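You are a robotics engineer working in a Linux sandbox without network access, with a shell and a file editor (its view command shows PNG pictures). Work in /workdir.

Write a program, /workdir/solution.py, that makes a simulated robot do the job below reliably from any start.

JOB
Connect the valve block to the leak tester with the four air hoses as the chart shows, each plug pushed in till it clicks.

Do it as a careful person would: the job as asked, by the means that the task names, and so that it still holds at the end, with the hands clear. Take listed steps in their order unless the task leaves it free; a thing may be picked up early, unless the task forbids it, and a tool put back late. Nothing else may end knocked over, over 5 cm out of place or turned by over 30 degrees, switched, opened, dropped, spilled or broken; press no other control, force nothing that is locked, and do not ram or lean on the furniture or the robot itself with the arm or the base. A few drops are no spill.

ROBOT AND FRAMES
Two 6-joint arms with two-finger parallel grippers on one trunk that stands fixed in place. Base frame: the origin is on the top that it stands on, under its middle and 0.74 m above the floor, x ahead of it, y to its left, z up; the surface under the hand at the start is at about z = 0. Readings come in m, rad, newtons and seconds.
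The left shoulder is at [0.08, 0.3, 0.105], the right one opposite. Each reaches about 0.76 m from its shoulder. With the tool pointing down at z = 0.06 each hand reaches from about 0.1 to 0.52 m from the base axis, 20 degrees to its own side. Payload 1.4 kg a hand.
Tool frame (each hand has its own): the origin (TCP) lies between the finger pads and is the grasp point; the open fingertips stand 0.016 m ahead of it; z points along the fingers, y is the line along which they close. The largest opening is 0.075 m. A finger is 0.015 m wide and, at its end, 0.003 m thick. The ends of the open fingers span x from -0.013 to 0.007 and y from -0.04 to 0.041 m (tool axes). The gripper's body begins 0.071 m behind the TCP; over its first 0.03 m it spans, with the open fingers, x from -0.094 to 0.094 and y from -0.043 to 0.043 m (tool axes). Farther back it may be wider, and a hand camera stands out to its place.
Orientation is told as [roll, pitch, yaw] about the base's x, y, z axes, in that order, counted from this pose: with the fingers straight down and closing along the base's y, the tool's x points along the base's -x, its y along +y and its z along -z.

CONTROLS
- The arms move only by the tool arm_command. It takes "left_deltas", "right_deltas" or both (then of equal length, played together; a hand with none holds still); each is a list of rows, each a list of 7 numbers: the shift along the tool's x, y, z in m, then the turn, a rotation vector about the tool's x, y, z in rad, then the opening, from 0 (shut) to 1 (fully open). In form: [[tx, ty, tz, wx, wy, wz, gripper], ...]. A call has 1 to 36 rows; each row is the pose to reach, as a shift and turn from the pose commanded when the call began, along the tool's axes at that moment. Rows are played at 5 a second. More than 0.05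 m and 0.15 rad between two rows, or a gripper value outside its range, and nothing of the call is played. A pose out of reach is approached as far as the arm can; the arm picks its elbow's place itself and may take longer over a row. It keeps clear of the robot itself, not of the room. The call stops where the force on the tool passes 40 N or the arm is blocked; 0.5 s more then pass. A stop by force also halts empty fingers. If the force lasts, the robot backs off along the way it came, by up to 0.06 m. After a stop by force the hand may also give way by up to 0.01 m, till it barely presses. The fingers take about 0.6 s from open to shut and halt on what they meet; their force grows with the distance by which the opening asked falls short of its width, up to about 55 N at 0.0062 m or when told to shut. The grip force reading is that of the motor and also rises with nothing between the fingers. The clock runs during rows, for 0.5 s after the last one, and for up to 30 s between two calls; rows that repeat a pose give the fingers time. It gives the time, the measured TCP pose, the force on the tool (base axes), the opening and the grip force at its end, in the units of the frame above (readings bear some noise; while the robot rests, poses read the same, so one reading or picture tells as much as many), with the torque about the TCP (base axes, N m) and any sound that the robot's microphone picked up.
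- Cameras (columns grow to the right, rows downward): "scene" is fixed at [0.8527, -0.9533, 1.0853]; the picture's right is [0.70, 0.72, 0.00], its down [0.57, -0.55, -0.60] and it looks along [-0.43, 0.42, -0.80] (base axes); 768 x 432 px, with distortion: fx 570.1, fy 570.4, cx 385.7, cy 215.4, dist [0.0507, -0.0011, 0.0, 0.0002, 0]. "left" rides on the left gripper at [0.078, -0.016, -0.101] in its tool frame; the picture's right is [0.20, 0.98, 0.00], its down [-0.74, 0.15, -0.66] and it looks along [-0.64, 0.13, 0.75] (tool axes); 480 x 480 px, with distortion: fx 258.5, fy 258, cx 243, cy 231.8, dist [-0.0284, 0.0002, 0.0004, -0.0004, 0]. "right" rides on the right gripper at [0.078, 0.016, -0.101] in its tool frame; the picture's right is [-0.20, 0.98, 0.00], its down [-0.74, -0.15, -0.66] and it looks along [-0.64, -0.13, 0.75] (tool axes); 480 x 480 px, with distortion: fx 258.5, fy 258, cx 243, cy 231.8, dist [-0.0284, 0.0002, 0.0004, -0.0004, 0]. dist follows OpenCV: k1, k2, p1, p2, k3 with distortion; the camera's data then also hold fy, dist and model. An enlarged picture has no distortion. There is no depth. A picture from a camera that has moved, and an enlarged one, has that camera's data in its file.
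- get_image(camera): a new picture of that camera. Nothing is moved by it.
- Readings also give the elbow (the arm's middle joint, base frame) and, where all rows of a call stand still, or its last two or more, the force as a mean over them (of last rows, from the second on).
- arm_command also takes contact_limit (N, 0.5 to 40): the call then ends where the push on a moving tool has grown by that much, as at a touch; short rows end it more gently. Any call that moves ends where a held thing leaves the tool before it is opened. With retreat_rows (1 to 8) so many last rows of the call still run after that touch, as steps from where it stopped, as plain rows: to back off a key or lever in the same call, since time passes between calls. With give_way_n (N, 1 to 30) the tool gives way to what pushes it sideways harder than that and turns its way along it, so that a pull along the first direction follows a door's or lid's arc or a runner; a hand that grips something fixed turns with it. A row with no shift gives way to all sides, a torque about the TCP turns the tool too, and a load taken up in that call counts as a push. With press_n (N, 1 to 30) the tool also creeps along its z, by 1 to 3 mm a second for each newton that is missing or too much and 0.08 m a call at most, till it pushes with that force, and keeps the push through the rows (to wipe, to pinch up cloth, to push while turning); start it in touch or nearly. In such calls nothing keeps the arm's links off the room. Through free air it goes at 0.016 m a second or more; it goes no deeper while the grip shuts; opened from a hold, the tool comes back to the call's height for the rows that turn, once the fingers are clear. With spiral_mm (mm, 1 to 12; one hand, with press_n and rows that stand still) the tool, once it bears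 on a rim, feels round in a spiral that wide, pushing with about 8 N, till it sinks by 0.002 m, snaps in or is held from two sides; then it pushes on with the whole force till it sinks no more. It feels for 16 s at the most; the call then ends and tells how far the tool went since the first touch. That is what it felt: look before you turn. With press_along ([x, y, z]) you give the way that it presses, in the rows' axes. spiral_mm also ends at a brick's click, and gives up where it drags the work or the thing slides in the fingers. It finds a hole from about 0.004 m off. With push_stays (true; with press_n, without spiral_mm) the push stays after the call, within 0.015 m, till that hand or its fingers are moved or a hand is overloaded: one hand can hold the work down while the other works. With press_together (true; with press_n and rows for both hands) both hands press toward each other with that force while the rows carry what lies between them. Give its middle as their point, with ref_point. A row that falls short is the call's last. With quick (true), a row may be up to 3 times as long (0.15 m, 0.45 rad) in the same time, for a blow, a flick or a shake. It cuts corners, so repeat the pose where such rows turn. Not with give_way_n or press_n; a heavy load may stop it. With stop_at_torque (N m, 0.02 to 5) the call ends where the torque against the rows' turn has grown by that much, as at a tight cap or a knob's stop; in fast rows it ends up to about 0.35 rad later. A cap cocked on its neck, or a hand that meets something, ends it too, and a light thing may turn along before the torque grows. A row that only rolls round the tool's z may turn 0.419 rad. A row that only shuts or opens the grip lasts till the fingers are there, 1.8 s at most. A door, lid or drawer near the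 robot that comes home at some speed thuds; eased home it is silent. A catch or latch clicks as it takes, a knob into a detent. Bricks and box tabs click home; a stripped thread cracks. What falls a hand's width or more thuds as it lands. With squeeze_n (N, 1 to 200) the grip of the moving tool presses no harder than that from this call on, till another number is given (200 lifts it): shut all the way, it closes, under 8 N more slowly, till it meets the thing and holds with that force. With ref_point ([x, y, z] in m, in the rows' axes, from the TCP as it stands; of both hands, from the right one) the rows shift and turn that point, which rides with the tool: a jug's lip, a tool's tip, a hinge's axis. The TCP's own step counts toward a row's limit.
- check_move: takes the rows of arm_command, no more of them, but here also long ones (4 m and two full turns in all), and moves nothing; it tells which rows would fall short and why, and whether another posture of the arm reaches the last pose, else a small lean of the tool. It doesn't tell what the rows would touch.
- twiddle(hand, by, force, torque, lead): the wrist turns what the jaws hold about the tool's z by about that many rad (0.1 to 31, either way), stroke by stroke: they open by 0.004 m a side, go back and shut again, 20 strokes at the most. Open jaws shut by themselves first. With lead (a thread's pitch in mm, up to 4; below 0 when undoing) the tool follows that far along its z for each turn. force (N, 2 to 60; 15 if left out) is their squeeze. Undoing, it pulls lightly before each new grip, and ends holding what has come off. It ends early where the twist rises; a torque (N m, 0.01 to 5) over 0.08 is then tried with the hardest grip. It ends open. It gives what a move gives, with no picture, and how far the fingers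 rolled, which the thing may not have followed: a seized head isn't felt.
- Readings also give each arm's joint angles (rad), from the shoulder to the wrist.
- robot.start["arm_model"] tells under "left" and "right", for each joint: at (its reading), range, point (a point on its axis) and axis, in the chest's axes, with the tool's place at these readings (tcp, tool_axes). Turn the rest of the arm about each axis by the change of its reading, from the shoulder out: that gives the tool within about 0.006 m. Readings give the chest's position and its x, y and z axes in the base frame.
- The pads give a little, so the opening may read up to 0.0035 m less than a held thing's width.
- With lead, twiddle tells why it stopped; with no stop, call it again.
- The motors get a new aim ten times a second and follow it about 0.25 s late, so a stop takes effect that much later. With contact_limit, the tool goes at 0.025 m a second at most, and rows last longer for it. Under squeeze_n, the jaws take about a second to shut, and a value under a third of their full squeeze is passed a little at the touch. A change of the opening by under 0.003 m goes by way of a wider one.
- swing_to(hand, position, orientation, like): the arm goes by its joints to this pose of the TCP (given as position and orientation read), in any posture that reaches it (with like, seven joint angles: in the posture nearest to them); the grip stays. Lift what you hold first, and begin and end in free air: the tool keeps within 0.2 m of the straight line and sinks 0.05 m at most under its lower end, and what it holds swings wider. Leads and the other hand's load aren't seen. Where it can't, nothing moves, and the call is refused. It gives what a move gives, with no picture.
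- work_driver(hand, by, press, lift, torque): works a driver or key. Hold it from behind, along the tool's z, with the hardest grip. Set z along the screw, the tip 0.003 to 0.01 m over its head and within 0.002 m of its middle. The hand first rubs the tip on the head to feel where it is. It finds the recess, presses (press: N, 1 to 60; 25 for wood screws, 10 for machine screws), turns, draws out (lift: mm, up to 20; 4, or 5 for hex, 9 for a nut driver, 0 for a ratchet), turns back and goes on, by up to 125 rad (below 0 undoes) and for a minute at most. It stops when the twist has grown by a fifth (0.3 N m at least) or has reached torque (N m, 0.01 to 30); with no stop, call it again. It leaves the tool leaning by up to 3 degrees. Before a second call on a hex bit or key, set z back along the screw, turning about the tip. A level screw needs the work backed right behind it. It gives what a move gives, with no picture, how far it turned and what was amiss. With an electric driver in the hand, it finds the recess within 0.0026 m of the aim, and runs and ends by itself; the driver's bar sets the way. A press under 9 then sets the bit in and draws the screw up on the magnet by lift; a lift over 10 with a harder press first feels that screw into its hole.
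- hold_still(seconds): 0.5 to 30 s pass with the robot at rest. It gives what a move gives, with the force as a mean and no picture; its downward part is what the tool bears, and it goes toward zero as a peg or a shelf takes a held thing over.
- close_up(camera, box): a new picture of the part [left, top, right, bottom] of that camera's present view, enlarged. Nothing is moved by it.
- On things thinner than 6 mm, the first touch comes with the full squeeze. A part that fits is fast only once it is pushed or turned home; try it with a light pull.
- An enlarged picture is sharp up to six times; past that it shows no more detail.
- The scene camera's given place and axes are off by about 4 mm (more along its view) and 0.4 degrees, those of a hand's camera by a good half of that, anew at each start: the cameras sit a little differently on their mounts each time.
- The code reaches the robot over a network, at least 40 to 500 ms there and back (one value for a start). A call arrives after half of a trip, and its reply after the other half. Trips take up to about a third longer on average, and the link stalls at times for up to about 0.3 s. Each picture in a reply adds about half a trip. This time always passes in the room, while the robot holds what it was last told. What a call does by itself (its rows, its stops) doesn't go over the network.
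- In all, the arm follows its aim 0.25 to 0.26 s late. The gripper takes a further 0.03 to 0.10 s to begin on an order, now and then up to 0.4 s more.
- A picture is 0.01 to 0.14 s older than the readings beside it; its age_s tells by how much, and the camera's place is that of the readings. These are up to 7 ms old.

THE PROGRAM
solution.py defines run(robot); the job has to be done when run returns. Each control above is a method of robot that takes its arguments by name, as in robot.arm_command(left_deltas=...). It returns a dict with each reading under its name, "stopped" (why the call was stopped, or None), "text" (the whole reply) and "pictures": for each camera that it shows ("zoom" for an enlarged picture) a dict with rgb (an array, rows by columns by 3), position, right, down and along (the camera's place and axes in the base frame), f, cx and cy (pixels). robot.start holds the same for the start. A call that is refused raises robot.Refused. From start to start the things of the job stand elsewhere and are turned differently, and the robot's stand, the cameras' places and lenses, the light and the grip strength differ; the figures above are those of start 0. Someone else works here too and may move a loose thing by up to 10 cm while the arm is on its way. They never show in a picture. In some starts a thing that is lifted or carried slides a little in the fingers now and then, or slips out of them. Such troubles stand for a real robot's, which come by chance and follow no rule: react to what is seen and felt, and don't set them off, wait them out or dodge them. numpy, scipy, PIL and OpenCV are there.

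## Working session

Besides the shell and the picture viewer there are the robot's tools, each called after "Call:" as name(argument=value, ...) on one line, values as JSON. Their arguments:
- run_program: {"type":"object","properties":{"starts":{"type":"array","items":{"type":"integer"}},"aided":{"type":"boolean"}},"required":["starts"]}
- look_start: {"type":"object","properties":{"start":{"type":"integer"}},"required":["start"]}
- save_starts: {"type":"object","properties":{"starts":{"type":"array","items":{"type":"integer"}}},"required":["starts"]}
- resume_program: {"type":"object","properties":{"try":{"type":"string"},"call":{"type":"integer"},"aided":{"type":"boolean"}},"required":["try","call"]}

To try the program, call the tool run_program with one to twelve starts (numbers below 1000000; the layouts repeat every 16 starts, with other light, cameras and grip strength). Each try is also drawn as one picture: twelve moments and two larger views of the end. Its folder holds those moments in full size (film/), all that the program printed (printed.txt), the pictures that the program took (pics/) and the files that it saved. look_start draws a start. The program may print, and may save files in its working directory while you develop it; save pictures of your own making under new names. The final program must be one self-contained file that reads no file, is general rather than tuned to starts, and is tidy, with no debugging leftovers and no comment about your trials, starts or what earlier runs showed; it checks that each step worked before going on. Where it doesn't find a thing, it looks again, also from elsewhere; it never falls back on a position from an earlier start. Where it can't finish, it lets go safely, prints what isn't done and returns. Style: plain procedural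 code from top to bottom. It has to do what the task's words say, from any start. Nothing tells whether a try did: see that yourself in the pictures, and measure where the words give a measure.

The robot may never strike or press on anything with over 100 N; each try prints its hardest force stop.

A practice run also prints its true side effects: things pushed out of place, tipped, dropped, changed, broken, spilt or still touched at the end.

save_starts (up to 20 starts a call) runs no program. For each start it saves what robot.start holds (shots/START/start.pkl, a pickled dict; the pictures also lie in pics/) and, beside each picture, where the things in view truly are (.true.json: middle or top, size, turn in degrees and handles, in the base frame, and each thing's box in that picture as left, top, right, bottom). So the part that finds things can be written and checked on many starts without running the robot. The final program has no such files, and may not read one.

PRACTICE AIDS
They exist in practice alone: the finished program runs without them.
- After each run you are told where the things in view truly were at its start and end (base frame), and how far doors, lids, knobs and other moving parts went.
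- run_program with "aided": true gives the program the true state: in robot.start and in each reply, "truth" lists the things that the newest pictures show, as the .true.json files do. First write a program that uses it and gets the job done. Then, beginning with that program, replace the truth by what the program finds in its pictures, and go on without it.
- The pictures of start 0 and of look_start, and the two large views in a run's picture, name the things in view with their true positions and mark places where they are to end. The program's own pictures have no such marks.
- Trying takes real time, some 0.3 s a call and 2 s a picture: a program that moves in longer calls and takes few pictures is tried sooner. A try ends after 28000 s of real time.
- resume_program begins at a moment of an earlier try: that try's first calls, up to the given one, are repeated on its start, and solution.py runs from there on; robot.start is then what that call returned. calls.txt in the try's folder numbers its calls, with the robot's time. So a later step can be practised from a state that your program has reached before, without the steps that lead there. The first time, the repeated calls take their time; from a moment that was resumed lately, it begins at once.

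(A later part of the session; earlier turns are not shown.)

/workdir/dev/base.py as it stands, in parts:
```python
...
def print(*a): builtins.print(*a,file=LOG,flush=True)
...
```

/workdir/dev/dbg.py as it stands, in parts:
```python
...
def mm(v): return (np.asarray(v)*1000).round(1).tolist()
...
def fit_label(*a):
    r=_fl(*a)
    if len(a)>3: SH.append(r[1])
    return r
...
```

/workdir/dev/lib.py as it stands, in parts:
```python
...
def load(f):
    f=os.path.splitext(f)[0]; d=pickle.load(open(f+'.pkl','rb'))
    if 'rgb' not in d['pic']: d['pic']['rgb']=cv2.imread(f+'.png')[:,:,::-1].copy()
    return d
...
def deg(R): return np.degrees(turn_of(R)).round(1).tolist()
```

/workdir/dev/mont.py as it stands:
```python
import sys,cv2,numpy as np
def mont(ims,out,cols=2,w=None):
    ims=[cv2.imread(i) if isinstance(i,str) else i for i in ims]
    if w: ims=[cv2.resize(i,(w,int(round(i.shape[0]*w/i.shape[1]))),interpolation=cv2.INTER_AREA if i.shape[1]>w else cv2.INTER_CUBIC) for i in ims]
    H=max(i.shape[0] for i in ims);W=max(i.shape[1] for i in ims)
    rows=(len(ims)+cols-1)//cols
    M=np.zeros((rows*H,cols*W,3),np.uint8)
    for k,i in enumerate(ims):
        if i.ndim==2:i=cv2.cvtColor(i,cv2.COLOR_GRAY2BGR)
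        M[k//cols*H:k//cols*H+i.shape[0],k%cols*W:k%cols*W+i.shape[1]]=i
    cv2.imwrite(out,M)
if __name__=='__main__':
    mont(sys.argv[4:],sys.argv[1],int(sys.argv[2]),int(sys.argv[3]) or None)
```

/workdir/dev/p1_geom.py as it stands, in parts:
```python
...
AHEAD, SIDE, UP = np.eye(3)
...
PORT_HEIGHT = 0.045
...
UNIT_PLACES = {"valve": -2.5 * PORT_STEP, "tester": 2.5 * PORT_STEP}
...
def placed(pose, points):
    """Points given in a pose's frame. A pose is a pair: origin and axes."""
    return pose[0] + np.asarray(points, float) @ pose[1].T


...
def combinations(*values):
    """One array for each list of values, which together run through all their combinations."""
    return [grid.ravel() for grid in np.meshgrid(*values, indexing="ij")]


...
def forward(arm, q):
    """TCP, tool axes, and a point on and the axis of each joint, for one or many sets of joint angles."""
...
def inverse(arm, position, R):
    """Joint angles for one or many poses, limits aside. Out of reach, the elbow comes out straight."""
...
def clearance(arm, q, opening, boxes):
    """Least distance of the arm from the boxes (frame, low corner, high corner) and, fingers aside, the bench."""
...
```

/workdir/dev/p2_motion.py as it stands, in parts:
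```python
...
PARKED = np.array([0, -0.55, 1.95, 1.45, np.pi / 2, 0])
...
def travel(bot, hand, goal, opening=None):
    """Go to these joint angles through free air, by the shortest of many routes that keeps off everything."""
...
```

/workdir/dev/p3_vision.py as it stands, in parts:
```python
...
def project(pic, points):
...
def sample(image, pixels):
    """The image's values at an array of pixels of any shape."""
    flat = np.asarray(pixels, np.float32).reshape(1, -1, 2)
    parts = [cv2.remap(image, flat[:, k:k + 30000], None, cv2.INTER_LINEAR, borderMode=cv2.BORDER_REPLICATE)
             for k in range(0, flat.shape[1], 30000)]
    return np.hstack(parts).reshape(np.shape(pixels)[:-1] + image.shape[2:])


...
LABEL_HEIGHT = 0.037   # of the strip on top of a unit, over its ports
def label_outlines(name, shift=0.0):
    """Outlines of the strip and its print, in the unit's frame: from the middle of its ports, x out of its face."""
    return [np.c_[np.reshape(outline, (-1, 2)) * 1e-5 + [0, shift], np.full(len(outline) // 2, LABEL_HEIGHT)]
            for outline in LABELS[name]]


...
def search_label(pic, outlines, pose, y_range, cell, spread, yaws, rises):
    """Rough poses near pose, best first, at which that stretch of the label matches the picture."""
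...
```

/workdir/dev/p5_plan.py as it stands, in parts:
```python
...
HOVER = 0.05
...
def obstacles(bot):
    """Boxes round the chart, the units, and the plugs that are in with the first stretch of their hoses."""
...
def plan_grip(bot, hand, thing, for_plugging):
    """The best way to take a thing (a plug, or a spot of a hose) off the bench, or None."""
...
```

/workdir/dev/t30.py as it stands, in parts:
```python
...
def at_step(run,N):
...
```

View /workdir/view/a.png

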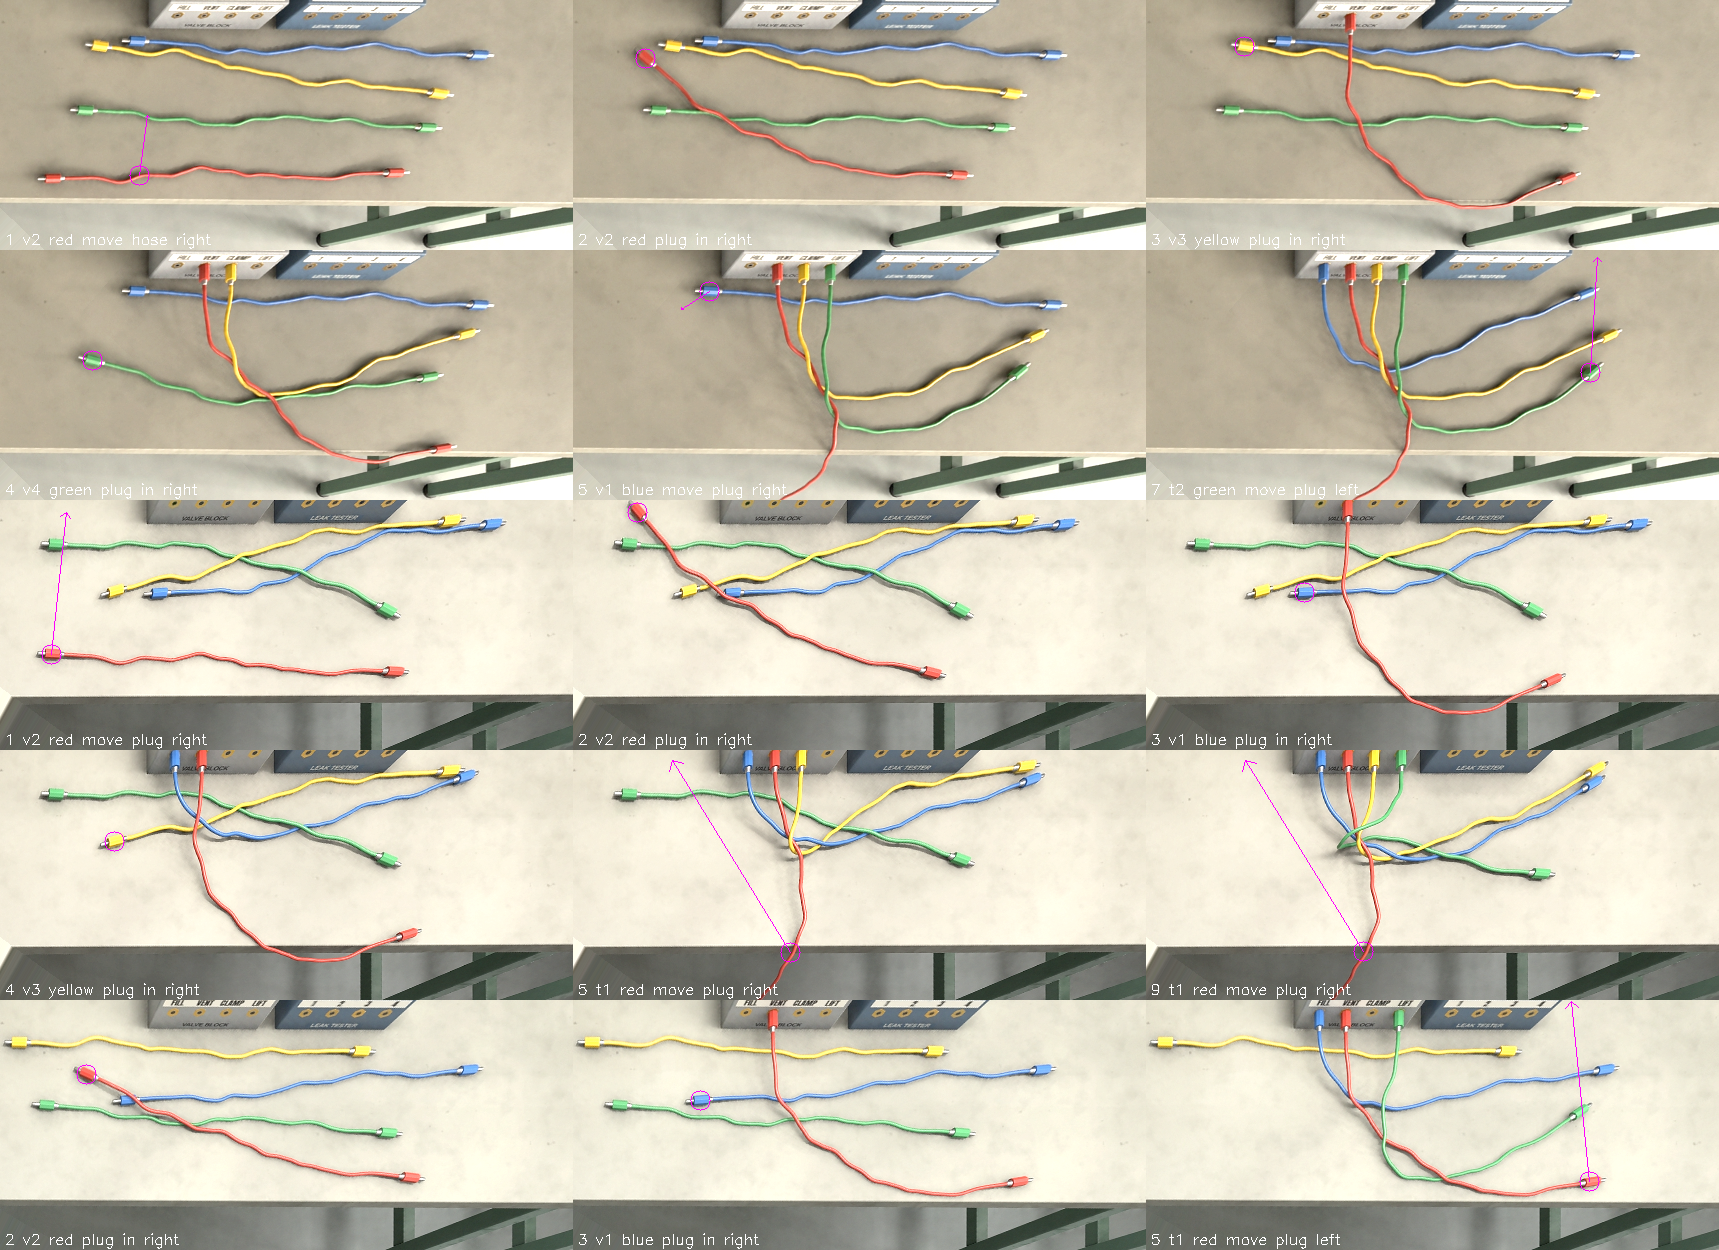

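```bash
cd /workdir/dev; ./step.sh 016_start46 8 2 | cut -c1-330 | head -12; grep -m3 "leant" ../runs/016_start46/log.txt | cut -c1-700 | tail -1; ./step.sh 016_start46 14 2 | cut -c1-130 | head -8; ./step.sh 016_start46 18 2 | cut -c1-150 | head -5;  ./step.sh 016_start46 17 2 | cut -c1-130 | head -8; grep -n "elbow" ../runs/016_start46/calls.txt | head -2; ls ../runs/016_start46/film
```

```text
plan_step (((tester,1,green),plug in),right,cost 0.09 op 0.031,green [270.3,9.6] 148 deg 0.78 b0.00,R(h,p,r)=[148.0,3.0,5.0],-> roll 14)
    #285 t=327.0 (3s) arm_c r n=22 [156.7,-272.4,276.8] F [-1.0,1.7,0.8] op 0.0312 [the right forearm leant on something,up to 45 N,hardest press of base,trunk or arm so 
!!  [the right forearm leant on something,up to 45 N,hardest press of base,trunk or arm so far: 35 N,stopped in row 7 (right hand): the arm was blocked (forearm on someth
    #286 t=327.8 (1s) swing r n=0 [157.3,-273.3,276.3] F [0.3,0.2,0.2] op 0.0312 [the right forearm leant on something,up to 11 N,hardest press of base,trunk or arm so fa
!!  [the right forearm leant on something,up to 11 N,hardest press of base,trunk or arm so far: 35 N]
    travel False
 take False
    #287 t=328.7 (1s) arm_c r n=1 [157.3,-272.9,276.3] F [-0.9,-1.0,0.5] op 0.0402 [the right forearm leant on something,up to 6 N,hardest press of base,trunk or arm so f
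!!  [the right forearm leant on something,up to 6 N,hardest press of base,trunk or arm so far: 35 N]
 put_back None
    #288 t=330.1 (1s) arm_c r n=4 [180.1,-268.8,345.6] F [0.9,0.1,-3.6] op 0.0402 [hardest press of base,trunk or arm so far: 35 N]
!!  [hardest press of base,trunk or arm so far: 35 N]
    #286 t=327.8 (1s) swing r n=0 [157.3, -273.3, 276.3] F [0.3, 0.2, 0.2] op 0.0312 ['the right forearm leant on something, up to 11 N', 'hardest press of base, trunk or arm so far: 35 N']
plan_step (((tester,1,green),plug in),right,cost 0.02 op 0.031,green [258.4,16.1] 139 deg 0.76 b0.00,R(h,p,r)=[139.0,3.0,0.0],-> r
    #439 t=512.6 (5s) arm_c r n=23 [154.4,-267.4,285.0] F [-0.4,-0.2,1.3] op 0.0311 [the right forearm leant on something,up to 84
!!  [the right forearm leant on something,up to 84 N,hardest press of base,trunk or arm so far: 90 N,stopped in row 7 (right hand)
    #440 t=513.4 (1s) swing r n=0 [155.0,-269.4,285.0] F [0.3,0.2,-0.6] op 0.0311 [the right forearm leant on something,up to 13 N
!!  [the right forearm leant on something,up to 13 N,hardest press of base,trunk or arm so far: 90 N]
    travel False
 take False
    #441 t=514.3 (1s) arm_c r n=1 [154.7,-268.6,284.6] F [-0.3,0.3,-0.6] op 0.0402 [hardest press of base,trunk or arm so far: 90 
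plan_step (((tester,1,green),move hose),left,cost 0.00 op 0.022,green [309.2,12.3] 171 deg 0.90 b0.04,R(h,p,r)=[171.0,0.0,0.0],-> [314.1,49.0,20.0] R(
    #501 t=605.0 (5s) arm_c r n=24 [165.4,-281.4,328.3] F [0.0,0.7,0.3] op 0.0401 [right hand out of reach,approached as far as the arm can: row 1 (ro
!!  [right hand out of reach,approached as far as the arm can: row 1 (row 1: joint 4 at its end (1 is at the shoulder); short by 0.027 m and 0.122 rad
    #502 t=605.8 (1s) swing r n=0 [165.6,-280.4,328.6] F [-0.8,0.6,-0.4] op 0.0401 [hardest press of base,trunk or arm so far: 90 N]
!!  [hardest press of base,trunk or arm so far: 90 N]
plan_step (((tester,1,green),plug in),right,cost 0.20 op 0.031,green [269.6,17.5] 171 deg 0.91 b0.00,R(h,p,r)=[171.0,3.0,10.0],-> 
    #492 t=590.9 (5s) arm_c r n=21 [155.1,-270.9,287.8] F [0.7,-0.7,0.5] op 0.0311 [the right forearm leant on something,up to 84 
!!  [the right forearm leant on something,up to 84 N,hardest press of base,trunk or arm so far: 90 N,stopped in row 7 (right hand)
    #493 t=591.7 (2s) swing r n=0 [155.8,-272.6,287.6] F [-0.6,-0.7,-0.4] op 0.0311 [the right forearm leant on something,up to 17
!!  [the right forearm leant on something,up to 17 N,hardest press of base,trunk or arm so far: 90 N]
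    travel False
 take False
    #494 t=592.6 (1s) arm_c r n=1 [155.5,-271.7,287.6] F [0.7,0.5,-0.8] op 0.0401 [hardest press of base,trunk or arm so far: 90 N
00_0s.png
01_41s.png
02_72s.png
03_121s.png
04_175s.png
05_262s.png
06_333s.png
07_440s.png
08_504s.png
09_582s.png
10_629s.png
11_680s.png
```

```bash
cd /workdir/dev; grep -E "^ *(286|440|493)\b" ../runs/016_start46/calls.txt | cut -c1-400; cat > t36.py <<'E'
from t30 import *
bot=at_step('016_start46',8); arm=bot['arm']['right']
r=plan_grip(bot,'right',bot['plugs']['green'][0],True); goal=inverse(arm,r['pose'][0]+UP*HOVER,r['pose'][1]); bot['aim']['right']=PARKED
def pr(bot,hand,route,opening=None):
    c=np.vstack([[bot['aim'][hand]],route]); print(c.round(2))
    for k in range(3):
        for s in (0,.33,.66,1):
            q=c[k]+(c[k+1]-c[k])*s; t,_,P,_=forward(arm,q); print(mm(t),'elbow',mm(P[2]),clearance(arm,q,0.03,obstacles(bot)).round(3))
lib.play_route=pr; travel(bot,'right',goal,0.03)
print('parked elbow',mm(forward(arm,PARKED)[2][2]))
E
python3 t36.py; python3 mont.py ../view/a.png 2 760 ../runs/016_start46/film/06_333s.png ../runs/016_start46/film/08_504s.png
```

```text
286 327.8 s swing_to
440 513.4 s swing_to
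493 591.7 s swing_to
[[ 0.   -0.55  1.95  1.45  1.57  0.  ]
 [ 0.29 -1.04  1.62  1.52  1.57  0.24]
 [ 0.81 -0.42  1.4   1.03  1.55  0.42]
 [ 0.85  0.39  1.6   1.07  1.53  1.35]]
[193.3, -297.8, 180.8] elbow [-65.6, -295.6, 325.3] 0.038
[182.7, -282.1, 226.8] elbow [-98.9, -309.6, 299.1] 0.042
[156.0, -270.8, 270.6] elbow [-125.7, -329.1, 267.8] 0.051
[113.7, -267.9, 308.8] elbow [-145.2, -353.1, 231.2] 0.083
[113.7, -267.9, 308.8] elbow [-145.2, -353.1, 231.2] 0.083
[165.2, -228.9, 346.4] elbow [-105.6, -374.9, 275.4] 0.087
[208.4, -169.0, 373.5] elbow [-58.6, -380.4, 312.6] 0.087
[236.0, -88.1, 389.3] elbow [-9.2, -367.4, 342.0] 0.107
[236.0, -88.1, 389.3] elbow [-9.2, -367.4, 342.0] 0.107
[270.0, -31.7, 291.3] elbow [39.3, -320.7, 364.5] 0.096
[282.4, 0.8, 182.5] elbow [89.0, -270.1, 368.3] 0.073
[273.1, 6.8, 67.7] elbow [137.5, -217.8, 352.2] 0.031
parked elbow [-65.6, -295.6, 325.3]
```

View /workdir/view/a.png

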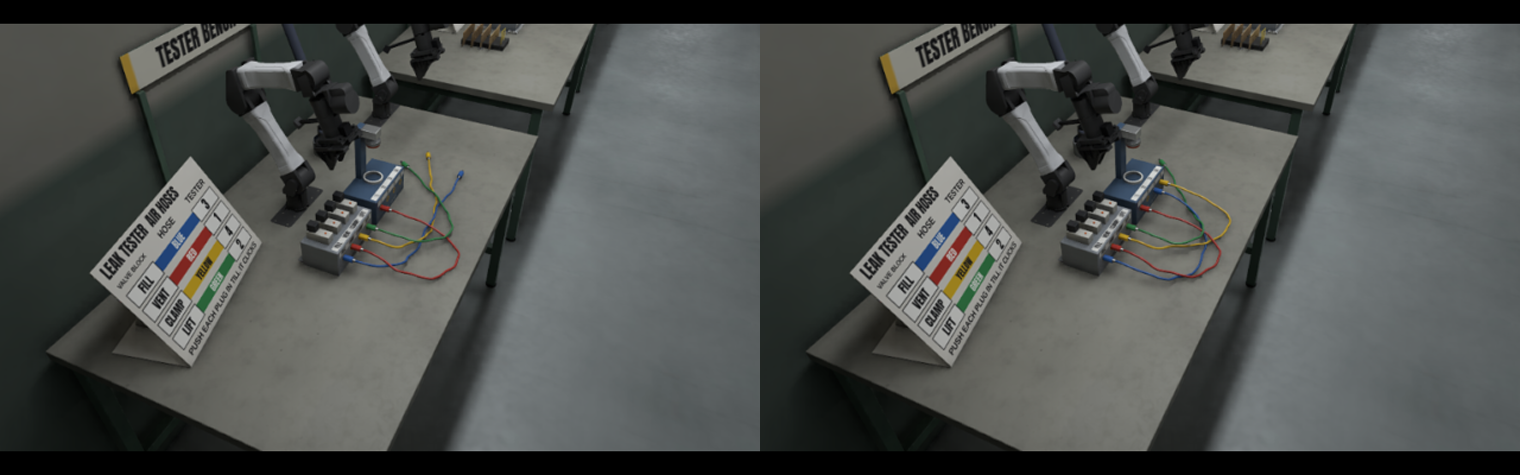

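```bash
cd /workdir/dev; awk '/#494 /,/#502 /' ../runs/016_start46/log.txt | grep -v '^!!' | grep -v pic | sed 's/\[.hardest.*//' | cut -c1-420; ./step.sh 016_start36 5 2 | cut -c1-150 | tail -17; ./step.sh 016_start42 12 2 | cut -c1-260 | tail -14 | head -9
```

```text
    #494 t=592.6 (1s) arm_c r n=1 [155.5, -271.7, 287.6] F [0.7, 0.5, -0.8] op 0.0401 
 put_back None
    #495 t=594.0 (1s) arm_c r n=4 [180.1, -271.8, 360.3] F [0.3, 0.1, -2.5] op 0.0401 
      nudge miss [24.6, -0.1, 22.7] [1.6, -6.5, -2.4] dq [-83, 189, -327, 23, -40, -15] trail [114, 7, -6, 19, 71, 47] q [0.12, -0.7, 1.36, 1.5, 1.54, 0.13]
    #496 t=595.9 (2s) arm_c r n=6 [166.0, -283.0, 328.0] F [0.1, 0.4, -1.8] op 0.0401 ['the right forearm leant on something, up to 14 N', 'hardest press of base, trunk or arm so far: 90 N', 'stopped in row 3 (right hand): the arm was blocked; the commanded pose is now the measured one']
    #497 t=596.7 (1s) swing r n=0 [165.6, -281.6, 328.4] F [-0.6, -0.3, -0.5] op 0.0401 
    travel False
do_step False t=597 real=1146 call=497
survey scene g(269,17,171,0.90)
plan_step ((('tester', 1, 'green'), 'move hose'), 'left', 'cost 0.00 op 0.022', 'green [309.2, 12.3] 171 deg 0.90 b0.04', 'R(h,p,r)=[171.0, 0.0, 0.0]', '-> [314.1, 49.0, 20.0] R(h,p,r)=[180.0, 0.0, 0.0]')
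    #501 t=605.0 (5s) arm_c r n=24 [165.4, -281.4, 328.3] F [0.0, 0.7, 0.3] op 0.0401 ['right hand out of reach, approached as far as the arm can: row 1 (row 1: joint 4 at its end (1 is at the shoulder); short by 0.027 m and 0.122 rad)', 'hardest press of base, trunk or arm so far: 90 N']
    #502 t=605.8 (1s) swing r n=0 [165.6, -280.4, 328.6] F [-0.8, 0.6, -0.4] op 0.0401 
 take True
    #192 t=318.4 (6s) arm_c l n=5 [587.5,23.9,51.2] F [-2.4,1.6,-0.2] op 0.0146
      nudge miss [-10.4,2.8,-36.4] [1.6,5.0,-0.2] dq [1,78,-317,330,-2,-2] trail [9,-2,3,13,1,15] q [0.31,1.15,0.52,1.2,1.21,1.92]
    #193 t=326.8 (24s) arm_c l n=35 [275.0,-19.1,79.3] F [0.2,0.6,1.7] op 0.0146
    travel True
    #194 t=328.9 (5s) arm_c l n=5 [273.0,-15.2,29.4] F [-0.8,-0.5,2.1] op 0.0146
      nudge miss [-0.5,-0.5,-2.8] [0.5,0.2,-0.3] dq [10,85,107,-145,26,-47] trail [8,18,13,-17,17,-15] q [1.25,0.32,2.0,0.72,1.98,-1.89]
    #195 t=330.5 (4s) arm_c l n=3 [274.6,-15.8,25.5] F [-0.8,-0.2,3.4] op 0.0146
      nudge miss [1.0,-1.1,5.3] [-0.3,-0.8,0.3] dq [2,7,18,-39,15,12] trail [5,25,20,-25,4,13] q [1.25,0.32,2.02,0.68,1.99,-1.87]
    #196 t=331.8 (3s) arm_c l n=1 [274.4,-14.6,21.6] F [0.9,0.3,1.6] op 0.0267
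 lay_down None
    #197 t=333.6 (4s) arm_c l n=4 [275.4,-13.9,71.1] F [-0.5,0.5,-1.6] op 0.0271
      nudge miss [1.0,0.8,-0.5] [0.2,0.2,0.1] dq [-4,-81,-112,195,-2,-3] trail [9,-25,-14,16,5,15] q [1.25,0.25,1.91,0.86,1.99,-1.87]
    #198 t=339.9 (8s) arm_c l n=24 [213.4,304.2,192.9] F [1.4,-1.4,1.6] op 0.0267 [heard: thud]
!!  [heard: thud]
    travel True
do_step True t=340 real=552 call=198
      nudge miss [0.2,-8.1,11.2] [-1.8,-0.7,-0.5] dq [0,7,56,-92,-45,-74] trail [-12,42,22,-19,-5,-16] q [0.84,0.86,1.01,0.81,1.57,0.01]
    #392 t=493.1 (2s) arm_c l n=1 [418.9,-104.1,27.4] F [-2.3,0.1,5.5] op 0.022
    #393 t=494.5 (4s) arm_c l n=1 [421.2,-105.6,24.6] F [0.0,0.5,1.4] op 0.0017 [stopped in row 1 (left hand): the held thing left the tool; the commanded pose is now the
!!  [stopped in row 1 (left hand): the held thing left the tool; the commanded pose is now the measured one]
    #394 t=495.3 (2s) swing l n=0 [421.0,-106.0,24.8] F [-1.6,0.7,1.1] op 0.0017
  grip_on_bench False 0.0017 dz [2.5,-10.4,7.8] F [-1.6,0.7,1.1]
 take False
    #395 t=496.3 (3s) arm_c l n=1 [420.9,-106.4,24.9] F [0.1,0.2,1.2] op 0.0157
 put_back None
```

```bash
cd /workdir/dev; cat > t37.py <<'E'
from lib import *
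P=[(f.split('/')[2],pickle.load(open(f,'rb'))['pictures']['scene']) for f in sorted(glob.glob('../shots/*/start.pkl'))]
P+=[(f.split('/')[2][4:],load(f)['pic']) for f in sorted(glob.glob('../runs/016*/001_s.pkl'))]
outlines=[o for n,p in UNIT_PLACES.items() for o in label_outlines(n,p)]
def rank(G):
    T=[]
    for g in G:
        if all(np.linalg.norm(g[0]-p)>0.04 for p in T):
            T.append(g[0])
            if np.linalg.norm(g[0][:2]-[.315,-.3])<0.035: return len(T)
    return 99
def blue(pic,g):
    x,y=combinations(np.linspace(-0.1,-0.03,6),np.linspace(0.03,0.2,10))
    c=sample(pic['rgb'].astype(np.float32),project(pic,placed(g,np.c_[x,y,0*x+LABEL_HEIGHT]))); return np.median((c[:,2]-c[:,0])/(c.max(1)+10))
for n,pic in P:
    pic=dict(pic,position=np.array(pic['position']))
    A=(outlines,(np.array([0.35,-0.2,PORT_HEIGHT]),np.eye(3)),(-0.23,0.23),0.002,0.4,np.arange(-0.6,0.61,0.04),[0])
    G=search_label(pic,*A); W=search_label(dict(pic,rgb=pic['rgb'].min(2,keepdims=True)),*A)
    t=[g for g in W if np.linalg.norm(g[0][:2]-[.315,-.3])<0.035]
    print('%s:%d/%d(%.2f,%.2f)'%(n,rank(G),rank(W),blue(pic,t[0]) if t else 0,max([blue(pic,g) for g in W if np.linalg.norm(g[0][:2]-[.315,-.3])>0.06]+[0])),end=' ')
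E
time python3 t37.py
```

```text
0:1/1(0.32,0.00) 1:17/17(0.13,0.15) 10:1/1(0.32,0.01) 100:1/1(0.31,0.00) 101:1/1(0.26,0.17) 102:1/1(0.25,0.00) 103:1/1(0.25,0.00) 104:1/1(0.30,0.00) 105:1/1(0.30,0.00) 106:1/1(0.29,0.00) 107:1/1(0.23,0.00) 108:1/1(0.12,0.25) 109:11/8(0.18,0.23) 11:1/1(0.34,0.23) 110:1/1(0.35,0.05) 111:1/1(0.35,0.04) 112:1/1(0.26,0.00) 113:1/1(0.18,0.00) 114:1/1(0.24,0.00) 115:1/1(0.25,0.00) 116:1/1(0.31,0.00) 117:1/1(0.32,0.03) 118:1/1(0.30,0.20) 119:1/1(0.30,0.00) 12:1/1(0.22,0.00) 13:2/3(0.14,0.00) 14:1/1(0.26,0.00) 15:1/1(0.35,0.07) 2:1/1(0.20,0.21) 3:1/1(0.22,0.00) 4:1/1(0.27,0.00) 5:2/2(0.34,0.03) 6:1/1(0.32,0.18) 7:1/1(0.29,0.00) 8:1/1(0.16,0.00) 9:1/1(0.24,0.00) start36:1/1(0.32,0.00) start37:2/1(0.11,0.20) start38:1/1(0.38,0.06) start39:2/2(0.36,0.23) start42:1/1(0.24,0.00) start45:1/1(0.31,0.00) start46:1/1(0.33,0.02) start47:1/1(0.28,0.00) 
real	2m23.062s
user	1m52.245s
sys	0m30.714s
```

```bash
cd /workdir/dev; cat > t38.py <<'E'
from lib import *
import lib
outlines=[o for n,p in UNIT_PLACES.items() for o in label_outlines(n,p)]
for run in sys.argv[1:]:
  F=sorted(glob.glob('../runs/%s/00*_s*.pkl'%run)); pic=load(F[0])['pic']; Z=[]
  for f in F[1:]:
    if not f.endswith('z.pkl'): break
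    Z.append(load(f)['pic'])
  G=search_label(pic,outlines,(np.array([0.35,-0.2,PORT_HEIGHT]),np.eye(3)),(-0.23,0.23),0.002,0.4,np.arange(-0.6,0.61,0.04),[0]); T=[]
  for g in G:
    if len(T)<len(Z) and all(np.linalg.norm(g[0]-p)>0.04 for p in T):
        z=Z[len(T)]; T.append(g[0])
        C=search_label(z,outlines,g,(-0.215,0.215),0.0006,0.04,np.arange(-0.045,0.046,0.015),np.arange(-0.018,0.02,0.009))
        print(run,mm(g[0]),deg(g[1])[2],int(z['f']),[(mm(r[0][0]),round(r[1],2)) for r in [fit_label(z,outlines,p) for p in C[:3]]])
E
python3 t38.py 016_start{39,38,36,37,42,45,46,47} | sed 's/np.float64//g'; cp ../runs/016_start39/003_sz.png ../view/a.png
```

```text
016_start39 [656.0, -194.0, 45.0] 0.0 1217 [([577.5, -237.8, -21.4], (0.43)), ([574.7, -244.2, -28.9], (0.38)), ([572.7, -249.2, -34.4], (0.35))]
016_start39 [317.9, -299.8, 45.0] 4.6 1688 [([313.3, -302.0, 47.4], (0.27)), ([313.6, -301.8, 47.6], (0.27)), ([313.2, -301.9, 47.5], (0.27))]
016_start39 [658.2, 1.0, 45.0] 2.3 1016 [([596.4, -21.2, 59.4], (0.39)), ([608.7, -34.8, 108.4], (0.39)), ([596.6, -20.5, 60.3], (0.4))]
016_start39 [397.3, -36.7, 45.0] 16.0 1469 [([403.2, -9.3, 58.7], (0.25)), ([401.0, -11.8, 52.6], (0.24)), ([393.1, -15.2, 48.5], (0.25))]
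016_start38 [324.0, -296.0, 45.0] 0.0 1937 [([324.4, -294.5, 44.5], (0.88)), ([324.4, -294.5, 44.5], (0.88)), ([324.4, -294.5, 44.6], (0.88))]
016_start36 [318.0, -298.0, 45.0] 0.0 2227 [([322.0, -301.2, 49.8], (0.99)), ([322.0, -301.2, 49.8], (0.99)), ([322.0, -301.2, 49.7], (0.99))]
016_start37 [664.0, -584.0, 45.0] 0.0 1194 [([682.6, -619.2, 74.5], (0.6)), ([642.4, -618.6, 38.6], (0.24)), ([646.2, -597.2, 37.7], (0.26))]
016_start37 [339.8, -306.2, 45.0] -2.3 1931 [([320.8, -297.4, 45.0], (0.98)), ([320.8, -297.4, 45.0], (0.98)), ([320.8, -297.4, 45.0], (0.98))]
016_start42 [320.0, -296.0, 45.0] 0.0 2140 [([321.8, -297.1, 47.0], (0.99)), ([321.8, -297.1, 47.0], (0.99)), ([321.8, -297.1, 47.0], (0.99))]
016_start45 [306.0, -300.0, 45.0] 0.0 2181 [([310.3, -301.9, 47.6], (0.99)), ([310.3, -301.9, 47.6], (0.99)), ([310.3, -301.9, 47.6], (0.99))]
016_start46 [314.0, -318.0, 45.0] 0.0 2261 [([309.7, -305.3, 33.8], (0.93)), ([309.7, -305.4, 33.8], (0.93)), ([309.7, -305.4, 33.8], (0.93))]
016_start47 [322.0, -310.0, 45.0] 0.0 1910 [([320.7, -306.5, 41.5], (0.96)), ([320.7, -306.5, 41.4], (0.96)), ([320.7, -306.5, 41.4], (0.96))]
```

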